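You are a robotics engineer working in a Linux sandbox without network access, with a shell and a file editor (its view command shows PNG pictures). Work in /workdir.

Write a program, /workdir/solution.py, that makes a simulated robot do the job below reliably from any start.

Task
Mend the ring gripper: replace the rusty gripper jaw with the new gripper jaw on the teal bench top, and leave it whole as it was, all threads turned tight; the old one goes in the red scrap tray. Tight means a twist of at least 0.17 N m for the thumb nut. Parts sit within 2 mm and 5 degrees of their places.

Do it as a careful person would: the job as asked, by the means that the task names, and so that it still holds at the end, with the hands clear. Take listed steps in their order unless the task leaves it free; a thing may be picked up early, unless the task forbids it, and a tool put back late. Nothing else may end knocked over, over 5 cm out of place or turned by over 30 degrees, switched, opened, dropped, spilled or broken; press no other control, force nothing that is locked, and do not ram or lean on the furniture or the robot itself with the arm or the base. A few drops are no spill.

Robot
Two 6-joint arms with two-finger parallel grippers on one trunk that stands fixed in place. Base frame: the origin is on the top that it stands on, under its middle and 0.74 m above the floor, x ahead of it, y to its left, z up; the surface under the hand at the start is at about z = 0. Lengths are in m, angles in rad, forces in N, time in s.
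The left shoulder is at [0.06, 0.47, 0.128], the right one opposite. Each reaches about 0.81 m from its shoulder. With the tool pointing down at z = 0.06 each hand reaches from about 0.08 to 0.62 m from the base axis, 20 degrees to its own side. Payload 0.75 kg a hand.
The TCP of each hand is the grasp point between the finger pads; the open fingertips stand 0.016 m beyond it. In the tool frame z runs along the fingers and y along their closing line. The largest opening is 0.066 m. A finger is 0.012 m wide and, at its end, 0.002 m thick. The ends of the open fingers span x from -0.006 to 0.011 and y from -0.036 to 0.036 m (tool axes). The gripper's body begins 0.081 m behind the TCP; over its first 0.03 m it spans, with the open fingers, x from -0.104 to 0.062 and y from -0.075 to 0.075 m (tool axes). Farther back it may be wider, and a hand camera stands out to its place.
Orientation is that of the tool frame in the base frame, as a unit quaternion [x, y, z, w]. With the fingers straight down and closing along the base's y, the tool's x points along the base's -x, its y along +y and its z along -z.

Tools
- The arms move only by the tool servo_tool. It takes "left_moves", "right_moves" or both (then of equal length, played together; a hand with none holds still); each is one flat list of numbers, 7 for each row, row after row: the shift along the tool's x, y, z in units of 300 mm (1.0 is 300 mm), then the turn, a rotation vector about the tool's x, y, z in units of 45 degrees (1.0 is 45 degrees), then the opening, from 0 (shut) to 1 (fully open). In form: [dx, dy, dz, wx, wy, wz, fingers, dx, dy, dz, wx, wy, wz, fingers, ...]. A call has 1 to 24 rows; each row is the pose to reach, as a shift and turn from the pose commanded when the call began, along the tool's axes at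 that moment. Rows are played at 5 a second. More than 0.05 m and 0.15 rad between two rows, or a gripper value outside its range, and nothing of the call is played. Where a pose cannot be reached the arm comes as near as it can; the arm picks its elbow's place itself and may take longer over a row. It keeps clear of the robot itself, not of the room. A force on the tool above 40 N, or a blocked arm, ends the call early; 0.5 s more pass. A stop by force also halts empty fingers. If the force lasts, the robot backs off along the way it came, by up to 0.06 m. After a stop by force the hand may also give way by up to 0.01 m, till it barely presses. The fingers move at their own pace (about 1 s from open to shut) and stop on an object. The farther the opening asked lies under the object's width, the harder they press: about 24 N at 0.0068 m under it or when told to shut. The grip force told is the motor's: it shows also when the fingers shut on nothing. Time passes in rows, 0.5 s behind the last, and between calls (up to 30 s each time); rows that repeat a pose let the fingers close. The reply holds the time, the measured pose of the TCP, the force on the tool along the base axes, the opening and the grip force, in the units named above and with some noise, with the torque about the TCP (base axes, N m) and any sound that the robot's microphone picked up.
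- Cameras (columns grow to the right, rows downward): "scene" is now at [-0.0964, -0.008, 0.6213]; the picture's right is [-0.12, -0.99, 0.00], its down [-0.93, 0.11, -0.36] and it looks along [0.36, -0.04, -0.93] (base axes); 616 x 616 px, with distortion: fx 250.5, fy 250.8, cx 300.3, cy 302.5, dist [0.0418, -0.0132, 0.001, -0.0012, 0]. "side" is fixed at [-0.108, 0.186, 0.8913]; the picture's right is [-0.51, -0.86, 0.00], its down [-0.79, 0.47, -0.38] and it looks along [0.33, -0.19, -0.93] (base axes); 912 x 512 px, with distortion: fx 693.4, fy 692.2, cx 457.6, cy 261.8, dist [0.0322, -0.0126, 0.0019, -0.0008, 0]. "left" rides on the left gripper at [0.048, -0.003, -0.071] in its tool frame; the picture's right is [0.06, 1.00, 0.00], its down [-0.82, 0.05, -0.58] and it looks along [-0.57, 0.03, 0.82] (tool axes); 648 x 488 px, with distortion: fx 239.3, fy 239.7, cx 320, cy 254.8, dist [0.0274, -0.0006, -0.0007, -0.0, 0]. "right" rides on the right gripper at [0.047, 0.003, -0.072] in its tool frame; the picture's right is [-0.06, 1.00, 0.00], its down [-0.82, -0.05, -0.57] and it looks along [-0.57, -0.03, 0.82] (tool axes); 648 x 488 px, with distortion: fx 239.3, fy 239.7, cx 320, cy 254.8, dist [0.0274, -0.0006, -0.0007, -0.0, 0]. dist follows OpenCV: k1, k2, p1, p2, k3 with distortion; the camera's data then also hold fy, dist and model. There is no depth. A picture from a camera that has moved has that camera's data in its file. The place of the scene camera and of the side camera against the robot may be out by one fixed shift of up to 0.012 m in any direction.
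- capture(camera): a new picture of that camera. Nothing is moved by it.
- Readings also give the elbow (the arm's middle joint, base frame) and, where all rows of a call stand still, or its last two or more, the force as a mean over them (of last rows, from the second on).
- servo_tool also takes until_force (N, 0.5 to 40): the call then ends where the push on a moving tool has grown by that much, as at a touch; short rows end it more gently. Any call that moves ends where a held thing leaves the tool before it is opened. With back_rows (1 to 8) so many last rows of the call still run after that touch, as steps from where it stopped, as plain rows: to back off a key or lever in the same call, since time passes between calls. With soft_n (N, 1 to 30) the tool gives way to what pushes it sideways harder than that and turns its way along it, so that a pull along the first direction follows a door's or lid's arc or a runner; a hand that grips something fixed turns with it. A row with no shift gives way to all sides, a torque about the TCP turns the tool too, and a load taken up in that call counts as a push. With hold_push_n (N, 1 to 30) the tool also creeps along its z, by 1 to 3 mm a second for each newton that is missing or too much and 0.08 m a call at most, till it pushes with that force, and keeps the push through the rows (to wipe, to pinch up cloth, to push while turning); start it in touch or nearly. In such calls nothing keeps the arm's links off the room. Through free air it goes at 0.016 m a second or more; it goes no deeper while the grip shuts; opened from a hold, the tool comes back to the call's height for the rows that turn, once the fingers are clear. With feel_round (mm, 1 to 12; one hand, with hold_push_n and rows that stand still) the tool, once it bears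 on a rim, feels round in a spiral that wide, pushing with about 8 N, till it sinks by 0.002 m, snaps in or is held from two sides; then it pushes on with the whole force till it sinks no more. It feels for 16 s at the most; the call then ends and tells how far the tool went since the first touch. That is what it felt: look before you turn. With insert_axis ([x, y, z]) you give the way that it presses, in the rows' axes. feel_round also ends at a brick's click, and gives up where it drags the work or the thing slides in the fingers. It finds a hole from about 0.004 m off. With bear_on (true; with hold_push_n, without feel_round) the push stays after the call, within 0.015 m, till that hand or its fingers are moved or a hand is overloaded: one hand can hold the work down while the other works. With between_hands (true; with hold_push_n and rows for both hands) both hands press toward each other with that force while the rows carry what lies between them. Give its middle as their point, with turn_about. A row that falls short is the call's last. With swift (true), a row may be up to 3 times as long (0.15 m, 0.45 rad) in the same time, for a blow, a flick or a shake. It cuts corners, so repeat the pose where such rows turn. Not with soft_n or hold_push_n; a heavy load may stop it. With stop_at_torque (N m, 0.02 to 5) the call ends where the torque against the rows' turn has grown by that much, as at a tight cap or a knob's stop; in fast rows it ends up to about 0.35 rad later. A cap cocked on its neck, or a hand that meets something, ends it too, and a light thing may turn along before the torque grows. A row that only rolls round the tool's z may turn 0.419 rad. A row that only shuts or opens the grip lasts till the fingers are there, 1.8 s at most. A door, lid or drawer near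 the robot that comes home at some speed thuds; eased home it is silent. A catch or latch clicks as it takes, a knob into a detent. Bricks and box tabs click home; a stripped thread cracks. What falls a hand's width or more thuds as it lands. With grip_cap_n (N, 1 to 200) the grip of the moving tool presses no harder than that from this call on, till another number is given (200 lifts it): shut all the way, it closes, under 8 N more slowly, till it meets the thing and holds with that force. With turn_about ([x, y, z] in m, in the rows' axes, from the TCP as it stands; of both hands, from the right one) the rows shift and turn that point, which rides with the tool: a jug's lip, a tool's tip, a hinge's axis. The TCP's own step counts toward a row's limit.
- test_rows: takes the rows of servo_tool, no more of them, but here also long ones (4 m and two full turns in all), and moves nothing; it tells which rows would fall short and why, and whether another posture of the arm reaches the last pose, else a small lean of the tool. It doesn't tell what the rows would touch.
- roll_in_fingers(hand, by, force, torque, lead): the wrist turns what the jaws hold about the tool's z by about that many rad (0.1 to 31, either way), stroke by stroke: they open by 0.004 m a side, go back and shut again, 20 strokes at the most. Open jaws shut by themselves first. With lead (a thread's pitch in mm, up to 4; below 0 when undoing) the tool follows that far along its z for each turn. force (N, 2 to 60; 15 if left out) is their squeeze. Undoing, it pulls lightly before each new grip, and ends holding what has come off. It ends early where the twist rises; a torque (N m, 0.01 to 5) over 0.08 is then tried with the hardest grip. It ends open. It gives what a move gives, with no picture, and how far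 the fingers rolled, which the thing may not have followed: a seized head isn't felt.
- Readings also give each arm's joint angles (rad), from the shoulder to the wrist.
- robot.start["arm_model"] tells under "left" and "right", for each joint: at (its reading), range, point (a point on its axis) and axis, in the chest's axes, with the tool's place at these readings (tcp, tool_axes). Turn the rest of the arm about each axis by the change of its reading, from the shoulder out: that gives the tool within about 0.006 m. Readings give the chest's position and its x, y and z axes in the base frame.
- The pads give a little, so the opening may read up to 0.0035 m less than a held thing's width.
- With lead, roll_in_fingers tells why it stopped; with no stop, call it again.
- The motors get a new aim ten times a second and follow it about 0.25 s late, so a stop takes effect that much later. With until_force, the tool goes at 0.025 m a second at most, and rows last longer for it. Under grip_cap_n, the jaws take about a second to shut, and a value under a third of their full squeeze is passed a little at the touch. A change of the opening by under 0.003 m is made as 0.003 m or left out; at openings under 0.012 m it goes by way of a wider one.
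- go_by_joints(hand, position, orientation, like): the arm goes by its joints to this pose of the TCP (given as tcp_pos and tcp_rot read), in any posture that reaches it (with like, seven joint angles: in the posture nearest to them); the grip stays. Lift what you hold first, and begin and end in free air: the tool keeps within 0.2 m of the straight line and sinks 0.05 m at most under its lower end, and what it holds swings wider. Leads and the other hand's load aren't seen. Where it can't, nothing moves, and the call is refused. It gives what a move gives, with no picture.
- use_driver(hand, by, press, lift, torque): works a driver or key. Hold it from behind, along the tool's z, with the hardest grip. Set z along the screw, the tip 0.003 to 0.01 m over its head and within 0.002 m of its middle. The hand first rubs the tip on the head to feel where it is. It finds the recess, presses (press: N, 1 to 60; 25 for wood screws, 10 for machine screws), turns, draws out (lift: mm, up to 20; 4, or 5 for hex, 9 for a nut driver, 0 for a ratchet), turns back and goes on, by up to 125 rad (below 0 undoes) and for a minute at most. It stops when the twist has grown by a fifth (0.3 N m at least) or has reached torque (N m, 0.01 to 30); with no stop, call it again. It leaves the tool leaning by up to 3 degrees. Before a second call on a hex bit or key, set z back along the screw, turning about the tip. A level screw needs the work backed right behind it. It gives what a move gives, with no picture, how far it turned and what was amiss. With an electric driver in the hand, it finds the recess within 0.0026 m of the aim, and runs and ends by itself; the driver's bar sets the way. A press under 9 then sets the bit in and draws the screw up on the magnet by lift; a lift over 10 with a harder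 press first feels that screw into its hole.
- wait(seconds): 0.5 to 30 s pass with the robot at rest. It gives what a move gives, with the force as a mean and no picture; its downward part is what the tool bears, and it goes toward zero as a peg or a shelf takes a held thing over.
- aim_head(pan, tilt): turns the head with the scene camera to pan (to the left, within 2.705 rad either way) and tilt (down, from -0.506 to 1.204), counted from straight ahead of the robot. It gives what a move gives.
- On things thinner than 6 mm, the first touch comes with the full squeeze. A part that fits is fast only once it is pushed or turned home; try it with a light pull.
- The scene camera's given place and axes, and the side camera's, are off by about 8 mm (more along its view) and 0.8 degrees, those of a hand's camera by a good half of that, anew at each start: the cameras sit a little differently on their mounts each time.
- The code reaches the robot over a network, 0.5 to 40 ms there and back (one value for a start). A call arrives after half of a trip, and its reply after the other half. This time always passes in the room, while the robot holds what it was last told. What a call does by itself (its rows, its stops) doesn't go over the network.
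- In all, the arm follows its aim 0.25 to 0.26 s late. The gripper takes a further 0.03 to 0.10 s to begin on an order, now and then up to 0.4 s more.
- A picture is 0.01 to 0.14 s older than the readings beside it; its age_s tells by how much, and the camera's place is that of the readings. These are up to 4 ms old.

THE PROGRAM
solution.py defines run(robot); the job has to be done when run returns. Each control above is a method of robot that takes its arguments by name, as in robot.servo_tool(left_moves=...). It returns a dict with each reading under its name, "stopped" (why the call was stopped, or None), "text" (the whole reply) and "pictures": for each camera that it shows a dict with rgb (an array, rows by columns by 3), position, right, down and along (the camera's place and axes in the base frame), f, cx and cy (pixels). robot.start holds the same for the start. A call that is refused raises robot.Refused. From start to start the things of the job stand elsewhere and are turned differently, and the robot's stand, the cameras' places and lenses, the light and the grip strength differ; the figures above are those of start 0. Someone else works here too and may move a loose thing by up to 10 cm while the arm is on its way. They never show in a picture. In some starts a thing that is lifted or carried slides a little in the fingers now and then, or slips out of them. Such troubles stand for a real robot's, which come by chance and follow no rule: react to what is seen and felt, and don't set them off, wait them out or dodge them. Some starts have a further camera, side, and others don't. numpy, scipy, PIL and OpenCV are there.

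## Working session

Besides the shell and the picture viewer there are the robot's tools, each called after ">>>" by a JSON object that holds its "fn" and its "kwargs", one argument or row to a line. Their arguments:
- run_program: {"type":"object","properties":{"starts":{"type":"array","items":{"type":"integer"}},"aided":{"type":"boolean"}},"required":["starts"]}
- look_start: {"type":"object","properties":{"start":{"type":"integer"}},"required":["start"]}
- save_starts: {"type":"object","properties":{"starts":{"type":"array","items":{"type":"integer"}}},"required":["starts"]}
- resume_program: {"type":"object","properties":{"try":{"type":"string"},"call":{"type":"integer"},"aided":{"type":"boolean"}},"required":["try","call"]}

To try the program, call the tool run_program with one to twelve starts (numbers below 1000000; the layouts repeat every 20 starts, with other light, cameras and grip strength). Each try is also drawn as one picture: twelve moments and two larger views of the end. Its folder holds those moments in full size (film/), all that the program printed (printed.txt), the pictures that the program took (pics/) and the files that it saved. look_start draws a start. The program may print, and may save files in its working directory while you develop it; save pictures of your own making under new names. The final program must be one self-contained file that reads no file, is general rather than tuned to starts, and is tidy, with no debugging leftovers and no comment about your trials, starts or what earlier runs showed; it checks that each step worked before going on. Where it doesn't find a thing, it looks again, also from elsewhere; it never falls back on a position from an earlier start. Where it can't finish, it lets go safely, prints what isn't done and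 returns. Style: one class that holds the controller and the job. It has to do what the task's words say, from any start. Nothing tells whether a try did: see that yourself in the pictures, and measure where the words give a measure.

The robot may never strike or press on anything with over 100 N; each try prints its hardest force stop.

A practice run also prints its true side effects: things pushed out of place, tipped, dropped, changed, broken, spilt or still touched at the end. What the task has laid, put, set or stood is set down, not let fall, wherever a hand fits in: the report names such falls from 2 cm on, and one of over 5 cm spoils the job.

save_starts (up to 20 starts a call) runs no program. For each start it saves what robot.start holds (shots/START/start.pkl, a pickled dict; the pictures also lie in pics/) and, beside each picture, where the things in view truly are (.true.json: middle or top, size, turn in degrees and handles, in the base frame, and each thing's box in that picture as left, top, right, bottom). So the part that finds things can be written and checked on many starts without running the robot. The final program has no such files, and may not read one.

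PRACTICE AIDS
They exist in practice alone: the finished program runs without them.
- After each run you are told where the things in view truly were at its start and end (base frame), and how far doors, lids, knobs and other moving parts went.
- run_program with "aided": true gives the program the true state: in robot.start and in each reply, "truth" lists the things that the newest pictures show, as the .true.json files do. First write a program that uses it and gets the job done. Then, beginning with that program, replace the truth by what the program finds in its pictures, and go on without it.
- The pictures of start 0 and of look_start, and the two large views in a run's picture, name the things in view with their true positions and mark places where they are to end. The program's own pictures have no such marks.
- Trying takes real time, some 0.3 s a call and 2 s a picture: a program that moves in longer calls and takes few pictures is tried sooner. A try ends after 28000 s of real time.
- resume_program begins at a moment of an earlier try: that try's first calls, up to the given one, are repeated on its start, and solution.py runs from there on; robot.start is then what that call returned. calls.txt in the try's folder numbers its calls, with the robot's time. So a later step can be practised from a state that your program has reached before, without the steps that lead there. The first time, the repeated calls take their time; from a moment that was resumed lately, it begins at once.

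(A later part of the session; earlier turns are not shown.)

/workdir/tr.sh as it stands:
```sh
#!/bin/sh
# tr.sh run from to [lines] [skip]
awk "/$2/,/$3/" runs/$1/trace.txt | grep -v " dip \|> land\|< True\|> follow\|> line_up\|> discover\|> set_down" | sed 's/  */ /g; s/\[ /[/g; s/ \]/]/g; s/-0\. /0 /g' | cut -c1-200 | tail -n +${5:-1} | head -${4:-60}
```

>>> {"fn": "run_program", "kwargs": {
  "starts": [100,101,102,103,104,105,106,107,108,109,110,111],
  "aided": true
}}

```text
start 100: the program ran to its end; ended at 1317 s after 1021 calls; force stops 0; side effects: none; picture: runs/029_start100/film.png
truly, at the start (base frame, m): gripper jaw middle [0.208, 0.207, 0.024], turned 138.0 degrees; gripper jaw middle [0.172, 0.043, 0.066], turned 30.0 degrees; gripper jaw middle [0.128, 0.043, 0.066], turned 150.0 degrees; jaw cover middle [0.15, 0.03, 0.072], turned -90.0 degrees; guard ring middle [0.15, 0.03, 0.075], turned -90.0 degrees; thumb nut middle [0.189, 0.008, 0.086], turned -90.0 degrees; thumb nut middle [0.15, 0.075, 0.086], turned -90.0 degrees; thumb nut middle [0.111, 0.008, 0.086], turned -90.0 degrees; rusty gripper jaw middle [0.15, 0.005, 0.066], turned -90.0 degrees; red scrap tray top [0.144, -0.161, 0.004], turned -109.0 degrees; leaflet middle [0.386, -0.016, 0.133], turned -84.0 degrees; scrap tray middle [0.144, -0.161, 0.015], turned -109.0 degrees
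truly, at the end (base frame, m): gripper jaw middle [0.15, 0.004, 0.066], turned -90.0 degrees; gripper jaw middle [0.172, 0.043, 0.066], turned 30.0 degrees; gripper jaw middle [0.128, 0.043, 0.066], turned 150.0 degrees; jaw cover middle [0.15, 0.03, 0.072], turned -90.0 degrees; guard ring middle [0.15, 0.03, 0.075], turned -90.0 degrees; thumb nut middle [0.189, 0.008, 0.086], turned 64.0 degrees; thumb nut middle [0.15, 0.075, 0.086], turned 58.0 degrees; thumb nut middle [0.111, 0.008, 0.086], turned 29.0 degrees; rusty gripper jaw middle [0.145, -0.159, 0.028], turned 0.0 degrees; red scrap tray top [0.144, -0.161, 0.004], turned -109.0 degrees; scrap tray middle [0.144, -0.161, 0.015], turned -109.0 degrees
Trying to take off the guard ring: the guard ring slipped out of the fingers (injected)
Trying to fit the new jaw: the new jaw slipped out of the fingers (injected)
Trying to fit the new jaw: the new jaw has slid in the fingers
Trying to fit the new jaw: the new jaw is not where it was
Trying to fit the new jaw: the new jaw is not where it was
The ring gripper is mended.

start 101: the program ran to its end; ended at 1222 s after 922 calls; force stops 0; side effects: none; picture: runs/029_start101/film.png
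truly, at the start (base frame, m): gripper jaw middle [0.175, 0.157, 0.024], turned -172.0 degrees; gripper jaw middle [0.172, 0.043, 0.066], turned 30.0 degrees; gripper jaw middle [0.128, 0.043, 0.066], turned 150.0 degrees; jaw cover middle [0.15, 0.03, 0.072], turned -90.0 degrees; guard ring middle [0.15, 0.03, 0.075], turned -90.0 degrees; thumb nut middle [0.189, 0.008, 0.086], turned -90.0 degrees; thumb nut middle [0.15, 0.075, 0.086], turned -90.0 degrees; thumb nut middle [0.111, 0.008, 0.086], turned -90.0 degrees; rusty gripper jaw middle [0.15, 0.005, 0.066], turned -90.0 degrees; red scrap tray top [0.11, -0.286, 0.004], turned -100.0 degrees; leaflet middle [0.361, -0.068, 0.133], turned -99.0 degrees; scrap tray middle [0.11, -0.286, 0.015], turned -100.0 degrees
truly, at the end (base frame, m): gripper jaw middle [0.15, 0.005, 0.066], turned -90.0 degrees; gripper jaw middle [0.172, 0.043, 0.066], turned 30.0 degrees; gripper jaw middle [0.128, 0.043, 0.066], turned 150.0 degrees; jaw cover middle [0.15, 0.03, 0.072], turned -90.0 degrees; guard ring middle [0.15, 0.029, 0.075], turned -90.0 degrees; thumb nut middle [0.189, 0.008, 0.086], turned 60.0 degrees; thumb nut middle [0.15, 0.075, 0.086], turned 22.0 degrees; thumb nut middle [0.111, 0.008, 0.086], turned 27.0 degrees; rusty gripper jaw middle [0.107, -0.291, 0.028], turned -1.0 degrees; red scrap tray top [0.11, -0.286, 0.004], turned -100.0 degrees; scrap tray middle [0.11, -0.286, 0.015], turned -100.0 degrees
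Trying to put the rusty jaw in the tray: the rusty jaw lies out of the reach of the fingers
Trying to screw on the thumb nut 3: the thumb nut 3 slipped out of the fingers (injected)
Trying to screw on the thumb nut 3: the thumb nut 3 slipped out of the fingers (injected)
The ring gripper is mended.

start 102: the program ran to its end; ended at 1326 s after 1089 calls; force stops 0; side effects: none; picture: runs/029_start102/film.png
truly, at the start (base frame, m): gripper jaw middle [0.338, -0.141, 0.024], turned 54.0 degrees; gripper jaw middle [0.272, -0.057, 0.066], turned 30.0 degrees; gripper jaw middle [0.228, -0.057, 0.066], turned 150.0 degrees; jaw cover middle [0.25, -0.07, 0.072], turned -90.0 degrees; guard ring middle [0.25, -0.07, 0.075], turned -90.0 degrees; thumb nut middle [0.289, -0.092, 0.086], turned -90.0 degrees; thumb nut middle [0.25, -0.025, 0.086], turned -90.0 degrees; thumb nut middle [0.211, -0.092, 0.086], turned -90.0 degrees; rusty gripper jaw middle [0.25, -0.095, 0.066], turned -90.0 degrees; red scrap tray top [0.215, -0.284, 0.004], turned -72.0 degrees; scrap tray middle [0.215, -0.284, 0.015], turned -72.0 degrees; leaflet middle [0.5, -0.042, 0.133], turned -92.0 degrees
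truly, at the end (base frame, m): gripper jaw middle [0.25, -0.096, 0.066], turned -89.0 degrees; gripper jaw middle [0.272, -0.057, 0.066], turned 30.0 degrees; gripper jaw middle [0.228, -0.057, 0.066], turned 150.0 degrees; jaw cover middle [0.25, -0.07, 0.072], turned -90.0 degrees; guard ring middle [0.25, -0.07, 0.075], turned -90.0 degrees; thumb nut middle [0.289, -0.092, 0.086], turned -11.0 degrees; thumb nut middle [0.25, -0.025, 0.086], turned -34.0 degrees; thumb nut middle [0.211, -0.092, 0.086], turned 42.0 degrees; rusty gripper jaw middle [0.211, -0.283, 0.028], turned 0.0 degrees; red scrap tray top [0.214, -0.286, 0.004], turned -72.0 degrees; scrap tray middle [0.214, -0.286, 0.015], turned -72.0 degrees
Trying to take off the thumb nut 3: the thumb nut 3 slipped out of the fingers (injected)
Trying to fit the guard ring: the guard ring slipped out of the fingers (injected)
Trying to screw on the thumb nut 1: the thumb nut 1 slipped out of the fingers (injected)
Trying to screw on the thumb nut 1: the thumb nut 1 slipped out of the fingers (injected)
Trying to screw on the thumb nut 1: the thumb nut 1 is still on its thread
The ring gripper is mended.

start 103: the program ran to its end; ended at 938 s after 731 calls; force stops 0; side effects: none; picture: runs/029_start103/film.png
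truly, at the start (base frame, m): gripper jaw middle [0.066, 0.105, 0.024], turned 116.0 degrees; gripper jaw middle [0.172, -0.057, 0.066], turned 30.0 degrees; gripper jaw middle [0.128, -0.057, 0.066], turned 150.0 degrees; jaw cover middle [0.15, -0.07, 0.072], turned -90.0 degrees; guard ring middle [0.15, -0.07, 0.075], turned -90.0 degrees; thumb nut middle [0.189, -0.092, 0.086], turned -90.0 degrees; thumb nut middle [0.15, -0.025, 0.086], turned -90.0 degrees; thumb nut middle [0.111, -0.092, 0.086], turned -90.0 degrees; rusty gripper jaw middle [0.15, -0.095, 0.066], turned -90.0 degrees; red scrap tray top [0.11, -0.277, 0.004], turned -121.0 degrees; leaflet middle [0.376, -0.132, 0.133], turned -80.0 degrees; scrap tray middle [0.11, -0.277, 0.015], turned -121.0 degrees
truly, at the end (base frame, m): gripper jaw middle [0.15, -0.095, 0.066], turned -90.0 degrees; gripper jaw middle [0.172, -0.057, 0.066], turned 30.0 degrees; gripper jaw middle [0.128, -0.057, 0.066], turned 150.0 degrees; jaw cover middle [0.15, -0.07, 0.072], turned -90.0 degrees; guard ring middle [0.151, -0.07, 0.075], turned -90.0 degrees; thumb nut middle [0.26, -0.3, 0.017], turned 14.0 degrees; thumb nut middle [0.163, 0.146, 0.01], turned -59.0 degrees; thumb nut middle [0.027, -0.177, 0.01], turned 68.0 degrees; rusty gripper jaw middle [0.111, -0.275, 0.028], turned 0.0 degrees; red scrap tray top [0.11, -0.277, 0.004], turned -121.0 degrees; scrap tray middle [0.11, -0.277, 0.015], turned -121.0 degrees; leaflet middle [0.376, -0.132, 0.133], turned -80.0 degrees
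Trying to take off the thumb nut 2: the thumb nut 2 slipped out of the fingers (injected)
Trying to fit the jaw cover: the jaw cover is not where it was
Trying to fit the guard ring: the guard ring slipped out of the fingers (injected)
Trying to screw on the thumb nut 1: the thumb nut 1 slipped out of the fingers (injected)
Trying to screw on the thumb nut 1: there is no room for the thumb nut 1 on the bench
Trying to screw on the thumb nut 1: there is no room for the thumb nut 1 on the bench
Trying to screw on the thumb nut 1: there is no room for the thumb nut 1 on the bench
Trying to screw on the thumb nut 1: there is no room for the thumb nut 1 on the bench
Trying to screw on the thumb nut 1: there is no room for the thumb nut 1 on the bench
Trying to screw on the thumb nut 1: there is no room for the thumb nut 1 on the bench
Trying to screw on the thumb nut 1: there is no room for the thumb nut 1 on the bench
Trying to screw on the thumb nut 1: there is no room for the thumb nut 1 on the bench
Trying to screw on the thumb nut 1: there is no room for the thumb nut 1 on the bench
Trying to screw on the thumb nut 1: there is no room for the thumb nut 1 on the bench
Trying to screw on the thumb nut 1: there is no room for the thumb nut 1 on the bench
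Trying to screw on the thumb nut 1: there is no room for the thumb nut 1 on the bench
Trying to screw on the thumb nut 1: there is no room for the thumb nut 1 on the bench
Trying to screw on the thumb nut 1: there is no room for the thumb nut 1 on the bench
Trying to screw on the thumb nut 1: there is no room for the thumb nut 1 on the bench
Trying to get the hands clear: the thumb nut 1 slipped out of the fingers (injected)
Not done: screw on the thumb nut 1; screw on the thumb nut 2; screw on the thumb nut 3; check the ring gripper

start 104: the program ran to its end; ended at 1258 s after 1063 calls; force stops 0; side effects: none; picture: runs/029_start104/film.png
truly, at the start (base frame, m): gripper jaw middle [0.309, -0.059, 0.024], turned 72.0 degrees; gripper jaw middle [0.222, 0.043, 0.066], turned 30.0 degrees; gripper jaw middle [0.178, 0.043, 0.066], turned 150.0 degrees; jaw cover middle [0.2, 0.03, 0.072], turned -90.0 degrees; guard ring middle [0.2, 0.03, 0.075], turned -90.0 degrees; thumb nut middle [0.239, 0.008, 0.086], turned -90.0 degrees; thumb nut middle [0.2, 0.075, 0.086], turned -90.0 degrees; thumb nut middle [0.161, 0.008, 0.086], turned -90.0 degrees; rusty gripper jaw middle [0.2, 0.005, 0.066], turned -90.0 degrees; red scrap tray top [0.208, -0.168, 0.004], turned -104.0 degrees; leaflet middle [0.455, 0.053, 0.133], turned -96.0 degrees; scrap tray middle [0.208, -0.168, 0.015], turned -104.0 degrees
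truly, at the end (base frame, m): gripper jaw middle [0.2, 0.005, 0.066], turned -89.0 degrees; gripper jaw middle [0.222, 0.043, 0.066], turned 30.0 degrees; gripper jaw middle [0.178, 0.043, 0.066], turned 150.0 degrees; jaw cover middle [0.2, 0.03, 0.072], turned -90.0 degrees; guard ring middle [0.2, 0.03, 0.075], turned -90.0 degrees; thumb nut middle [0.239, 0.007, 0.086], turned 21.0 degrees; thumb nut middle [0.2, 0.075, 0.086], turned 74.0 degrees; thumb nut middle [0.161, 0.008, 0.086], turned 56.0 degrees; rusty gripper jaw middle [0.209, -0.167, 0.028], turned 0.0 degrees; red scrap tray top [0.208, -0.168, 0.004], turned -104.0 degrees; scrap tray middle [0.208, -0.168, 0.015], turned -104.0 degrees
Trying to take off the thumb nut 1: the thumb nut 1 slipped out of the fingers (injected)
Trying to fit the guard ring: the guard ring slipped out of the fingers
Trying to fit the guard ring: the guard ring is not where it was
The ring gripper is mended.

start 105: the program ran to its end; ended at 1550 s after 1240 calls; force stops 0; side effects: none; picture: runs/029_start105/film.png
truly, at the start (base frame, m): gripper jaw middle [0.128, 0.16, 0.024], turned -156.0 degrees; gripper jaw middle [0.272, 0.143, 0.066], turned 30.0 degrees; gripper jaw middle [0.228, 0.143, 0.066], turned 150.0 degrees; jaw cover middle [0.25, 0.13, 0.072], turned -90.0 degrees; guard ring middle [0.25, 0.13, 0.075], turned -90.0 degrees; thumb nut middle [0.289, 0.108, 0.086], turned -90.0 degrees; thumb nut middle [0.25, 0.175, 0.086], turned -90.0 degrees; thumb nut middle [0.211, 0.108, 0.086], turned -90.0 degrees; rusty gripper jaw middle [0.25, 0.105, 0.066], turned -90.0 degrees; red scrap tray top [0.222, -0.137, 0.004], turned -77.0 degrees; leaflet middle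 [0.493, 0.163, 0.133], turned -101.0 degrees; scrap tray middle [0.222, -0.137, 0.015], turned -77.0 degrees
truly, at the end (base frame, m): gripper jaw middle [0.25, 0.105, 0.066], turned -90.0 degrees; gripper jaw middle [0.272, 0.143, 0.066], turned 30.0 degrees; gripper jaw middle [0.228, 0.143, 0.066], turned 150.0 degrees; jaw cover middle [0.25, 0.13, 0.072], turned -90.0 degrees; guard ring middle [0.251, 0.13, 0.075], turned -90.0 degrees; thumb nut middle [0.289, 0.108, 0.086], turned 85.0 degrees; thumb nut middle [0.25, 0.175, 0.086], turned 83.0 degrees; thumb nut middle [0.211, 0.108, 0.086], turned 78.0 degrees; rusty gripper jaw middle [0.222, -0.139, 0.028], turned 0.0 degrees; red scrap tray top [0.222, -0.137, 0.004], turned -77.0 degrees; scrap tray middle [0.222, -0.137, 0.015], turned -77.0 degrees; leaflet middle [0.493, 0.163, 0.133], turned -101.0 degrees
Trying to take off the thumb nut 3: the thumb nut 3 slipped out of the fingers (injected)
Trying to take off the guard ring: the guard ring slipped out of the fingers (injected)
Trying to take off the guard ring: the guard ring slipped out of the fingers (injected)
Trying to fit the new jaw: the new jaw slipped out of the fingers (injected)
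Trying to fit the new jaw: the new jaw slipped out of the fingers (injected)
Trying to fit the new jaw: the new jaw is not where it was
Trying to fit the new jaw: the new jaw lies out of the reach of the fingers
Trying to fit the new jaw: the new jaw slipped out of the fingers (injected)
Trying to fit the new jaw: the new jaw slipped out of the fingers (injected)
The ring gripper is mended.

start 106: the program ran to its end; ended at 1337 s after 1056 calls; force stops 0; side effects: none; picture: runs/029_start106/film.png
truly, at the start (base frame, m): gripper jaw middle [0.222, 0.246, 0.024], turned -99.0 degrees; gripper jaw middle [0.272, 0.043, 0.066], turned 30.0 degrees; gripper jaw middle [0.228, 0.043, 0.066], turned 150.0 degrees; jaw cover middle [0.25, 0.03, 0.072], turned -90.0 degrees; guard ring middle [0.25, 0.03, 0.075], turned -90.0 degrees; thumb nut middle [0.289, 0.008, 0.086], turned -90.0 degrees; thumb nut middle [0.25, 0.075, 0.086], turned -90.0 degrees; thumb nut middle [0.211, 0.008, 0.086], turned -90.0 degrees; rusty gripper jaw middle [0.25, 0.005, 0.066], turned -90.0 degrees; red scrap tray top [0.135, -0.261, 0.004], turned -75.0 degrees; leaflet middle [0.43, 0.015, 0.133], turned -91.0 degrees; scrap tray middle [0.135, -0.261, 0.015], turned -75.0 degrees
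truly, at the end (base frame, m): gripper jaw middle [0.25, 0.005, 0.066], turned -89.0 degrees; gripper jaw middle [0.272, 0.043, 0.066], turned 30.0 degrees; gripper jaw middle [0.228, 0.043, 0.066], turned 150.0 degrees; jaw cover middle [0.25, 0.03, 0.072], turned -90.0 degrees; guard ring middle [0.25, 0.03, 0.075], turned -90.0 degrees; thumb nut middle [0.289, 0.008, 0.086], turned 49.0 degrees; thumb nut middle [0.25, 0.075, 0.086], turned 58.0 degrees; thumb nut middle [0.211, 0.008, 0.086], turned 13.0 degrees; rusty gripper jaw middle [0.131, -0.262, 0.028], turned -1.0 degrees; red scrap tray top [0.135, -0.261, 0.004], turned -75.0 degrees; scrap tray middle [0.135, -0.261, 0.015], turned -75.0 degrees
Trying to take off the guard ring: the guard ring slipped out of the fingers (injected)
Trying to screw on the thumb nut 1: the thumb nut 1 slipped out of the fingers (injected)
Trying to screw on the thumb nut 1: the thumb nut 1 is still on its thread
Trying to screw on the thumb nut 3: the thumb nut 3 slipped out of the fingers (injected)
Trying to screw on the thumb nut 3: the thumb nut 3 is still on its thread
The ring gripper is mended.

start 107: the program ran to its end; ended at 5062 s after 4986 calls; force stops 0; side effects: none; picture: runs/029_start107/film.png
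truly, at the start (base frame, m): gripper jaw middle [0.324, 0.161, 0.024], turned -156.0 degrees; gripper jaw middle [0.272, 0.043, 0.066], turned 30.0 degrees; gripper jaw middle [0.228, 0.043, 0.066], turned 150.0 degrees; jaw cover middle [0.25, 0.03, 0.072], turned -90.0 degrees; guard ring middle [0.25, 0.03, 0.075], turned -90.0 degrees; thumb nut middle [0.289, 0.008, 0.086], turned -90.0 degrees; thumb nut middle [0.25, 0.075, 0.086], turned -90.0 degrees; thumb nut middle [0.211, 0.008, 0.086], turned -90.0 degrees; rusty gripper jaw middle [0.25, 0.005, 0.066], turned -90.0 degrees; red scrap tray top [0.147, -0.201, 0.004], turned -96.0 degrees; leaflet middle [0.503, 0.026, 0.133], turned -90.0 degrees; scrap tray middle [0.147, -0.201, 0.015], turned -96.0 degrees
truly, at the end (base frame, m): gripper jaw middle [0.25, 0.004, 0.066], turned -89.0 degrees; gripper jaw middle [0.272, 0.043, 0.066], turned 30.0 degrees; gripper jaw middle [0.228, 0.043, 0.066], turned 150.0 degrees; jaw cover middle [0.25, 0.03, 0.072], turned -90.0 degrees; guard ring middle [0.25, 0.029, 0.075], turned -90.0 degrees; thumb nut middle [0.289, 0.007, 0.086], turned 125.0 degrees; thumb nut middle [0.25, 0.075, 0.086], turned 173.0 degrees; thumb nut middle [0.211, 0.008, 0.086], turned 28.0 degrees; rusty gripper jaw middle [0.146, -0.202, 0.028], turned 0.0 degrees; red scrap tray top [0.147, -0.201, 0.004], turned -96.0 degrees; scrap tray middle [0.147, -0.201, 0.015], turned -96.0 degrees
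Trying to fit the jaw cover: the jaw cover slipped out of the fingers
Trying to fit the guard ring: the guard ring slipped out of the fingers (injected)
Trying to screw on the thumb nut 1: the thumb nut 1 slipped out of the fingers (injected)
Trying to screw on the thumb nut 1: the thumb nut 1 slipped out of the fingers
Trying to screw on the thumb nut 2: the thumb nut 2 slipped out of the fingers (injected)
Trying to screw on the thumb nut 2: the thumb nut 2 is still on its thread
Trying to screw on the thumb nut 2: the thumb nut 2 does not get tight
Trying to screw on the thumb nut 2: the thumb nut 2 does not get tight
Trying to screw on the thumb nut 2: the thumb nut 2 does not get tight
Trying to screw on the thumb nut 2: the thumb nut 2 does not get tight
Trying to screw on the thumb nut 2: the thumb nut 2 does not get tight
Trying to screw on the thumb nut 2: the thumb nut 2 does not get tight
Trying to screw on the thumb nut 2: the thumb nut 2 does not get tight
Trying to screw on the thumb nut 2: the thumb nut 2 does not get tight
Trying to screw on the thumb nut 2: the thumb nut 2 does not get tight
The ring gripper is mended.

start 108: the program ran to its end; ended at 1319 s after 1123 calls; force stops 0; side effects: none; picture: runs/029_start108/film.png
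truly, at the start (base frame, m): gripper jaw middle [0.245, 0.206, 0.024], turned -5.0 degrees; gripper jaw middle [0.122, 0.093, 0.066], turned 30.0 degrees; gripper jaw middle [0.078, 0.093, 0.066], turned 150.0 degrees; jaw cover middle [0.1, 0.08, 0.072], turned -90.0 degrees; guard ring middle [0.1, 0.08, 0.075], turned -90.0 degrees; thumb nut middle [0.139, 0.058, 0.086], turned -90.0 degrees; thumb nut middle [0.1, 0.125, 0.086], turned -90.0 degrees; thumb nut middle [0.061, 0.058, 0.086], turned -90.0 degrees; rusty gripper jaw middle [0.1, 0.055, 0.066], turned -90.0 degrees; red scrap tray top [0.063, -0.134, 0.004], turned -97.0 degrees
truly, at the end (base frame, m): gripper jaw middle [0.1, 0.055, 0.066], turned -91.0 degrees; gripper jaw middle [0.122, 0.093, 0.066], turned 30.0 degrees; gripper jaw middle [0.078, 0.093, 0.066], turned 150.0 degrees; jaw cover middle [0.1, 0.08, 0.072], turned -90.0 degrees; guard ring middle [0.1, 0.08, 0.075], turned -90.0 degrees; thumb nut middle [0.139, 0.058, 0.086], turned 32.0 degrees; thumb nut middle [0.1, 0.125, 0.086], turned -33.0 degrees; thumb nut middle [0.061, 0.058, 0.086], turned -49.0 degrees; rusty gripper jaw middle [0.063, -0.132, 0.028], turned 0.0 degrees; red scrap tray top [0.063, -0.134, 0.004], turned -97.0 degrees
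Trying to fit the new jaw: the new jaw slipped out of the fingers (injected)
The ring gripper is mended.

start 109: the program ran to its end; ended at 1194 s after 958 calls; force stops 0; side effects: none; picture: runs/029_start109/film.png
truly, at the start (base frame, m): gripper jaw middle [0.12, 0.196, 0.024], turned -77.0 degrees; gripper jaw middle [0.372, 0.143, 0.066], turned 30.0 degrees; gripper jaw middle [0.328, 0.143, 0.066], turned 150.0 degrees; jaw cover middle [0.35, 0.13, 0.072], turned -90.0 degrees; guard ring middle [0.35, 0.13, 0.075], turned -90.0 degrees; thumb nut middle [0.389, 0.108, 0.086], turned -90.0 degrees; thumb nut middle [0.35, 0.175, 0.086], turned -90.0 degrees; thumb nut middle [0.311, 0.108, 0.086], turned -90.0 degrees; rusty gripper jaw middle [0.35, 0.105, 0.066], turned -90.0 degrees; red scrap tray top [0.334, -0.128, 0.004], turned -94.0 degrees; scrap tray middle [0.334, -0.128, 0.015], turned -94.0 degrees; leaflet middle [0.559, 0.195, 0.133], turned -86.0 degrees
truly, at the end (base frame, m): gripper jaw middle [0.35, 0.105, 0.066], turned -90.0 degrees; gripper jaw middle [0.372, 0.143, 0.066], turned 30.0 degrees; gripper jaw middle [0.328, 0.143, 0.066], turned 150.0 degrees; jaw cover middle [0.35, 0.13, 0.072], turned -90.0 degrees; guard ring middle [0.35, 0.129, 0.075], turned -90.0 degrees; thumb nut middle [0.389, 0.108, 0.086], turned 38.0 degrees; thumb nut middle [0.35, 0.175, 0.086], turned 62.0 degrees; thumb nut middle [0.311, 0.108, 0.086], turned 85.0 degrees; rusty gripper jaw middle [0.332, -0.124, 0.028], turned 0.0 degrees; red scrap tray top [0.334, -0.128, 0.004], turned -94.0 degrees; scrap tray middle [0.334, -0.128, 0.015], turned -94.0 degrees
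Trying to take off the thumb nut 3: the thumb nut 3 slipped out of the fingers (injected)
The ring gripper is mended.

start 110: the program ran to its end; ended at 883 s after 626 calls; force stops 1, the hardest at 40 N; side effects: none; picture: runs/029_start110/film.png
truly, at the start (base frame, m): gripper jaw middle [0.293, -0.01, 0.024], turned -94.0 degrees; gripper jaw middle [0.222, 0.043, 0.066], turned 30.0 degrees; gripper jaw middle [0.178, 0.043, 0.066], turned 150.0 degrees; jaw cover middle [0.2, 0.03, 0.072], turned -90.0 degrees; guard ring middle [0.2, 0.03, 0.075], turned -90.0 degrees; thumb nut middle [0.239, 0.008, 0.086], turned -90.0 degrees; thumb nut middle [0.2, 0.075, 0.086], turned -90.0 degrees; thumb nut middle [0.161, 0.008, 0.086], turned -90.0 degrees; rusty gripper jaw middle [0.2, 0.005, 0.066], turned -90.0 degrees; red scrap tray top [0.183, -0.199, 0.004], turned -64.0 degrees; leaflet middle [0.437, 0.066, 0.133], turned -90.0 degrees; scrap tray middle [0.183, -0.199, 0.015], turned -64.0 degrees
truly, at the end (base frame, m): gripper jaw middle [0.2, 0.0, 0.069], turned -90.0 degrees; gripper jaw middle [0.201, 0.07, 0.057], turned 75.0 degrees; gripper jaw middle [0.178, 0.043, 0.066], turned 150.0 degrees; jaw cover middle [0.261, 0.258, 0.012], turned -45.0 degrees; guard ring middle [0.04, 0.16, 0.01], turned -90.0 degrees; thumb nut middle [0.261, 0.158, 0.017], turned 21.0 degrees; thumb nut middle [0.199, 0.159, 0.017], turned 60.0 degrees; thumb nut middle [0.139, 0.158, 0.017], turned 10.0 degrees; rusty gripper jaw middle [0.188, -0.235, 0.011], turned 8.0 degrees; red scrap tray top [0.183, -0.199, 0.004], turned -64.0 degrees; scrap tray middle [0.183, -0.199, 0.015], turned -64.0 degrees
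Trying to take off the jaw cover: the jaw cover slipped out of the fingers (injected)
Trying to put the rusty jaw in the tray: the rusty jaw slipped out of the fingers (injected)
Trying to fit the new jaw: the new jaw slipped out of the fingers (injected)
Trying to fit the new jaw: the new jaw lies out of the reach of the fingers
Trying to fit the new jaw: the new jaw lies out of the reach of the fingers
Trying to fit the new jaw: something is in the way
Trying to fit the new jaw: the new jaw lies out of the reach of the fingers
Trying to fit the new jaw: something is in the way
Trying to fit the new jaw: the new jaw lies out of the reach of the fingers
Trying to fit the new jaw: something is in the way
Trying to fit the new jaw: the new jaw lies out of the reach of the fingers
Trying to fit the new jaw: the new jaw lies out of the reach of the fingers
Trying to fit the new jaw: something is in the way
Trying to fit the new jaw: something is in the way
Trying to fit the new jaw: something is in the way
Trying to fit the new jaw: stopped in row 4 (left hand): the force on the tool passed its limit at 40 N (the readings are from after the stop); the commanded pose is now the measured one
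Trying to fit the new jaw: the new jaw lies out of the reach of the fingers
Trying to fit the new jaw: something is in the way
Not done: fit the new jaw; fit the jaw cover; fit the guard ring; screw on the thumb nut 1; screw on the thumb nut 2; screw on the thumb nut 3; check the ring gripper

start 111: the program ran to its end; ended at 1121 s after 885 calls; force stops 0; side effects: none; picture: runs/029_start111/film.png
truly, at the start (base frame, m): gripper jaw middle [0.322, 0.134, 0.024], turned -113.0 degrees; gripper jaw middle [0.222, 0.093, 0.066], turned 30.0 degrees; gripper jaw middle [0.178, 0.093, 0.066], turned 150.0 degrees; jaw cover middle [0.2, 0.08, 0.072], turned -90.0 degrees; guard ring middle [0.2, 0.08, 0.075], turned -90.0 degrees; thumb nut middle [0.239, 0.058, 0.086], turned -90.0 degrees; thumb nut middle [0.2, 0.125, 0.086], turned -90.0 degrees; thumb nut middle [0.161, 0.058, 0.086], turned -90.0 degrees; rusty gripper jaw middle [0.2, 0.055, 0.066], turned -90.0 degrees; red scrap tray top [0.199, -0.207, 0.004], turned -125.0 degrees; leaflet middle [0.463, 0.205, 0.133], turned -88.0 degrees; scrap tray middle [0.199, -0.207, 0.015], turned -125.0 degrees
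truly, at the end (base frame, m): gripper jaw middle [0.2, 0.055, 0.066], turned -90.0 degrees; gripper jaw middle [0.222, 0.093, 0.066], turned 30.0 degrees; gripper jaw middle [0.178, 0.093, 0.066], turned 150.0 degrees; jaw cover middle [0.2, 0.08, 0.072], turned -90.0 degrees; guard ring middle [0.199, 0.08, 0.075], turned -90.0 degrees; thumb nut middle [0.239, 0.058, 0.086], turned 78.0 degrees; thumb nut middle [0.2, 0.125, 0.086], turned 74.0 degrees; thumb nut middle [0.161, 0.058, 0.086], turned 32.0 degrees; rusty gripper jaw middle [0.199, -0.21, 0.028], turned 0.0 degrees; red scrap tray top [0.199, -0.207, 0.004], turned -125.0 degrees; scrap tray middle [0.199, -0.207, 0.015], turned -125.0 degrees; leaflet middle [0.463, 0.205, 0.133], turned -88.0 degrees
Trying to fit the jaw cover: the jaw cover slipped out of the fingers (injected)
The ring gripper is mended.
```

```bash
cd /workdir; ./tr.sh 029_start107 "== screw on the thumb nut 2" "== screw on the thumb nut 3" 130 | grep -v "> screw_on\|> bring\|> wrist_span" | cut -c1-175
```

```text
 848 1041.5 == screw on the thumb nut 2
 848 1041.5 > fetch thumb nut 2 .
 849 1043.2 > travel [140.3 119.7 78.5]
 852 1047.1 look#118 loc=True 0.86/102 corr [0 0. 1. 0.1 -0.1 0.]
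 852 1047.1 accept thumb nut 2 True 0.93/66 [0.1 0.3 -0.4 0.2 0. 0.] at [-110.8 89. -0.9 0.2 0. -44.9] true-est [0.8 0.1 0.9] yaw 10.0 tilt 0/0
 858 1052.0 look#119 loc=False 0.67/16 corr [0. 0. 0. 0 0 -0.]
 858 1052.0 accept thumb nut 2 True 0.95/72 [0.4 0. 1.3 0. -0.1 -0.] at [-110.4 89. 0.4 0.3 -0.1 -45.] true-est [0.4 0.1 -0.4] yaw 10.0 tilt 0/0
 858 1052.0 grip rank 0 lean 0 left [1.4 0.2 2. 0. 0.9 2.7]
 861 1055.9 look#120 loc=True 0.79/42 corr [0.1 -0.2 -1.5 -0.1 0.2 -0.]
 load 0.84/49x5 held [0.4 0. 27.9] tilt [0 -0.1] true-est [1. -0.6 1.3] yaw 10.0 tilt 1/1
 861 1055.9 < [120. 450.] 
 861 1055.9 > start_thread thumb nut 2 2.094 7.854
 861 1055.9 > insert thumb nut 2 [212. 7.5 69.]
 861 1055.9 > travel [212. 7.9 136.9]
 864 1059.9 INJECT thumb nut 2 at [-39. -22.3 110.2 0.5 0.3 -29.6]
 867 1063.2 TROUBLE Trouble('the thumb nut 2 slipped out of the fingers (injected)')
 869 1065.3 > fetch thumb nut 2 .
 869 1065.3 > find thumb nut 2
 869 1065.3 > visit [212. 7.7 0.]
 869 1065.3 > travel [205.8 26.7 133.5]
 873 1074.0 look#121 loc=True 0.75/416 corr [0.1 -0.2 0.8 0 0.1 0.]
 873 1074.0 accept thumb nut 2 True 0.97/76 [-0.1 -0.5 -35.8 -1. 0.1 29.6] at [-39. -22.9 74.4 -0.6 0.3 0.] true-est [0 0.7 0.6] yaw 26.0 tilt 0/1
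 874 1077.3 > travel [212.1 8.4 153.4]
 878 1085.2 look#122 loc=True 0.82/353 corr [-0.6 1. 0.4 -0.1 -0.1 -0.3]
 878 1085.2 accept thumb nut 2 True 0.91/62 [-0.5 0. 2.3 0.3 -0.1 -0.] at [-39.5 -22.9 76.7 -0.3 0.2 -0.] true-est [0.4 0.8 -1.7] yaw 26.0 tilt 0/0
 884 1090.9 look#123 loc=True 0.75/252 corr [0.2 -0.3 0.1 -0.1 0 0.3]
 884 1090.9 accept thumb nut 2 True 0.90/70 [-0.1 0.7 -1.2 0.4 0.5 -0.1] at [-39.6 -22.2 75.6 0.1 0.6 -0.1] true-est [0.4 0.2 -0.6] yaw 26.0 tilt 0/1
 885 1091.9 grip rank 0 lean 0 left [1.3 0.5 1.3 0. 1.3 2.9]
 886 1093.2 > comes_off thumb nut 2
 887 1094.0 < False 
 887 1094.0 TROUBLE Trouble('the thumb nut 2 is still on its thread')
 889 1095.8 < [120. 450.] 
 889 1095.8 > reach_nut thumb nut 2 7.854
 890 1096.9 > travel [212. 8.5 139.]
 892 1098.0 look#124 loc=True 0.81/304 corr [-0.1 -0.1 -1.1 0.1 0. 0.]
 892 1098.0 accept thumb nut 2 True 0.92/72 [0. -0.8 1.6 0.1 -0.5 -0.1] at [-39.6 -22.9 77.2 0.2 0.2 -0.2] true-est [0.5 0 -2.2] yaw 28.0 tilt 0/0
 896 1101.9 look#125 loc=True 0.76/232 corr [0.2 0.4 1.3 -0.1 0 -0.1]
 896 1101.9 < 0.006 
 899 1109.2 roll -5.76 tq 0.01 w 0.0209 tool [-0.5 1.8 34.5]
 904 1119.4 roll -5.76 tq 0.05 w 0.0209 tool [-0.4 1.4 34.1]
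 909 1129.9 roll -5.76 tq 0.0 w 0.0207 tool [-0.1 0.9 33.6]
 914 1140.2 roll -5.76 tq 0.06 w 0.0209 tool [-0.3 1. 34.]
 919 1150.7 roll -5.76 tq 0.0 w 0.0211 tool [-0.3 1. 33.8]
 924 1161.2 roll -5.76 tq 0.0 w 0.0209 tool [-0.4 0.9 33.8]
 930 1170.5 roll -1.70 tq 0.07 w 0.0209 tool [-0.7 1. 34.8]
 936 1177.7 roll -1.70 tq 0.17 w 0.0209 tool [-0.2 1. 35.1]
 941 1183.3 roll -1.70 tq -0.14 w 0.0209 stop tool [-1.1 -0.7 35.1]
 943 1185.2 > tighten thumb nut 2 4.974
 949 1191.0 roll -0.40 tq 0.07 w 0.0213 tool [0.1 -4.1 35.9]
 954 1195.4 roll -0.40 tq 0.12 w 0.0213 tool [0.1 -2.7 35.7]
 960 1200.6 roll -0.40 tq 0.09 w 0.0213 tool [0. -2.3 35.2]
 968 1207.3 roll -0.40 tq 0.05 w 0.0213 tool [0.2 -3.3 34.4]
 975 1213.2 roll -0.40 tq 0.06 w 0.0213 tool [-0.1 -2.5 33.3]
 981 1218.8 roll -0.40 tq 0.07 w 0.0211 tool [0.1 -3.6 36.9]
 983 1220.7 < False 
 988 1226.9 roll -1.70 tq -0.13 w 0.02 stop tool [-3.6 -3.5 35.3]
 990 1228.8 > tighten thumb nut 2 4.974
 996 1234.8 roll -0.40 tq 0.09 w 0.0213 tool [0.1 -1.8 35.7]
1004 1241.7 roll -0.40 tq 0.06 w 0.0213 tool [0.2 -2.2 33.6]
1009 1246.3 roll -0.40 tq 0.08 w 0.0213 tool [0.4 -2.8 34.]
1014 1250.8 roll -0.40 tq 0.11 w 0.0213 tool [0.5 -3.8 34.1]
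1019 1255.3 roll -0.40 tq 0.09 w 0.0213 tool [0.3 -3.9 35.1]
1026 1261.2 roll -0.40 tq 0.03 w 0.0213 tool [0. -2. 35.4]
1028 1263.1 < False 
1034 1269.5 roll -1.70 tq -0.08 w 0.0209 stop tool [0 1.2 35.5]
1036 1271.4 > tighten thumb nut 2 4.974
1042 1277.5 roll -0.40 tq 0.06 w 0.0211 tool [0.1 -3.7 35.]
1049 1283.5 roll -0.40 tq 0.11 w 0.0213 tool [0.2 -2.5 35.2]
1055 1288.9 roll -0.40 tq 0.1 w 0.0213 tool [0.3 -4.4 35.5]
1061 1294.1 roll -0.40 tq 0.06 w 0.0213 tool [0. -3.3 35.8]
1067 1299.6 roll -0.40 tq 0.06 w 0.0211 tool [0.2 -3. 36.1]
1073 1304.8 roll -0.40 tq 0.06 w 0.0213 tool [0 -2.8 36.5]
1075 1306.7 < False 
1079 1311.6 roll -1.70 tq -0.09 w 0.0209 stop tool [-0.3 1.1 34.8]
1081 1313.5 > tighten thumb nut 2 4.974
1085 1318.2 roll -0.40 tq 0.07 w 0.0211 tool [0.2 -4.2 35.]
1091 1323.6 roll -0.40 tq 0.08 w 0.0213 tool [0. -2.1 35.3]
1097 1328.8 roll -0.40 tq 0.07 w 0.0213 tool [0.3 -3.6 36.3]
1103 1334.0 roll -0.40 tq 0.06 w 0.0213 tool [0.4 -3.3 36.6]
1108 1338.5 roll -0.40 tq 0.07 w 0.0213 tool [0.1 -2.9 37.3]
1114 1343.8 roll -0.40 tq 0.13 w 0.0211 tool [0.1 -3. 34.7]
1116 1345.7 < False 
1120 1350.7 roll -1.70 tq -0.07 w 0.0209 stop tool [-0.3 1.3 35.1]
1122 1352.6 > tighten thumb nut 2 4.974
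1129 1359.4 roll -0.40 tq 0.09 w 0.0213 tool [0.2 -4.8 34.7]
1136 1365.4 roll -0.40 tq 0.08 w 0.0211 tool [-0.3 -1.3 35.]
1143 1371.9 roll -0.40 tq 0.09 w 0.0211 tool [-0.2 -4.7 35.8]
1149 1377.1 roll -0.40 tq 0.04 w 0.0213 tool [0 -2.5 36.]
1155 1382.5 roll -0.40 tq 0.08 w 0.0213 tool [0.3 -2.8 35.6]
1161 1387.7 roll -0.40 tq 0.06 w 0.0213 tool [0.2 -3.2 36.]
1163 1389.5 < False 
1167 1394.5 roll -1.70 tq -0.12 w 0.0209 stop tool [-0.1 1.2 35.1]
1169 1396.3 > tighten thumb nut 2 4.974
1173 1400.9 roll -0.40 tq 0.09 w 0.0213 tool [0.2 -4.5 34.7]
1179 1406.2 roll -0.40 tq 0.12 w 0.0213 tool [0.2 -1.9 36.2]
1185 1411.4 roll -0.40 tq 0.09 w 0.0213 tool [0.1 -1.9 35.]
1191 1416.8 roll -0.40 tq 0.1 w 0.0213 tool [0.2 -3.8 36.3]
1197 1422.3 roll -0.40 tq 0.07 w 0.0213 tool [-0.1 -2.9 34.6]
1205 1428.9 roll -0.40 tq 0.04 w 0.0213 tool [0.4 -2.6 35.3]
1207 1430.8 < False 
1211 1435.9 roll -1.70 tq -0.05 w 0.0209 stop tool [0.1 1.5 34.7]
1213 1437.8 > tighten thumb nut 2 4.974
1217 1442.4 roll -0.40 tq 0.07 w 0.0213 tool [0.2 -3.5 35.8]
1225 1449.1 roll -0.40 tq 0.06 w 0.0213 tool [0.1 -3. 34.5]
1231 1454.3 roll -0.40 tq 0.08 w 0.0213 tool [0.2 -3.3 35.1]
1237 1459.5 roll -0.40 tq 0.06 w 0.0213 tool [0. -1.6 35.5]
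1246 1466.9 roll -0.40 tq 0.09 w 0.0213 tool [0. -4. 35.8]
1254 1473.8 roll -0.40 tq 0.05 w 0.0213 tool [0.4 -4. 36.1]
1256 1475.6 < False 
1260 1480.9 roll -1.70 tq -0.11 w 0.0209 stop tool [-0.1 1.8 34.7]
1262 1482.7 > tighten thumb nut 2 4.974
1269 1489.5 roll -0.40 tq 0.1 w 0.0213 tool [-0.1 -2.6 34.7]
1275 1494.9 roll -0.40 tq 0.05 w 0.0213 tool [0.2 -3.2 34.7]
1281 1500.3 roll -0.40 tq 0.08 w 0.0211 tool [0.2 -3.2 35.2]
1287 1505.6 roll -0.40 tq 0.06 w 0.0213 tool [0.4 -3.5 36.6]
1293 1510.8 roll -0.40 tq 0.1 w 0.0213 tool [0.4 -3.1 32.2]
1299 1516.1 roll -0.40 tq 0.09 w 0.0213 tool [0.2 -2.9 37.]
1301 1518.0 < False 
1305 1523.0 roll -1.70 tq -0.08 w 0.0209 stop tool [0.1 2.4 35.1]
1307 1524.8 > tighten thumb nut 2 4.974
1312 1530.3 roll -0.40 tq 0.1 w 0.0211 tool [0.4 -4.3 35.2]
1318 1535.6 roll -0.40 tq 0.05 w 0.0213 tool [0 -1.9 35.3]
1324 1540.8 roll -0.40 tq 0.07 w 0.0213 tool [0. -4. 35.7]
```

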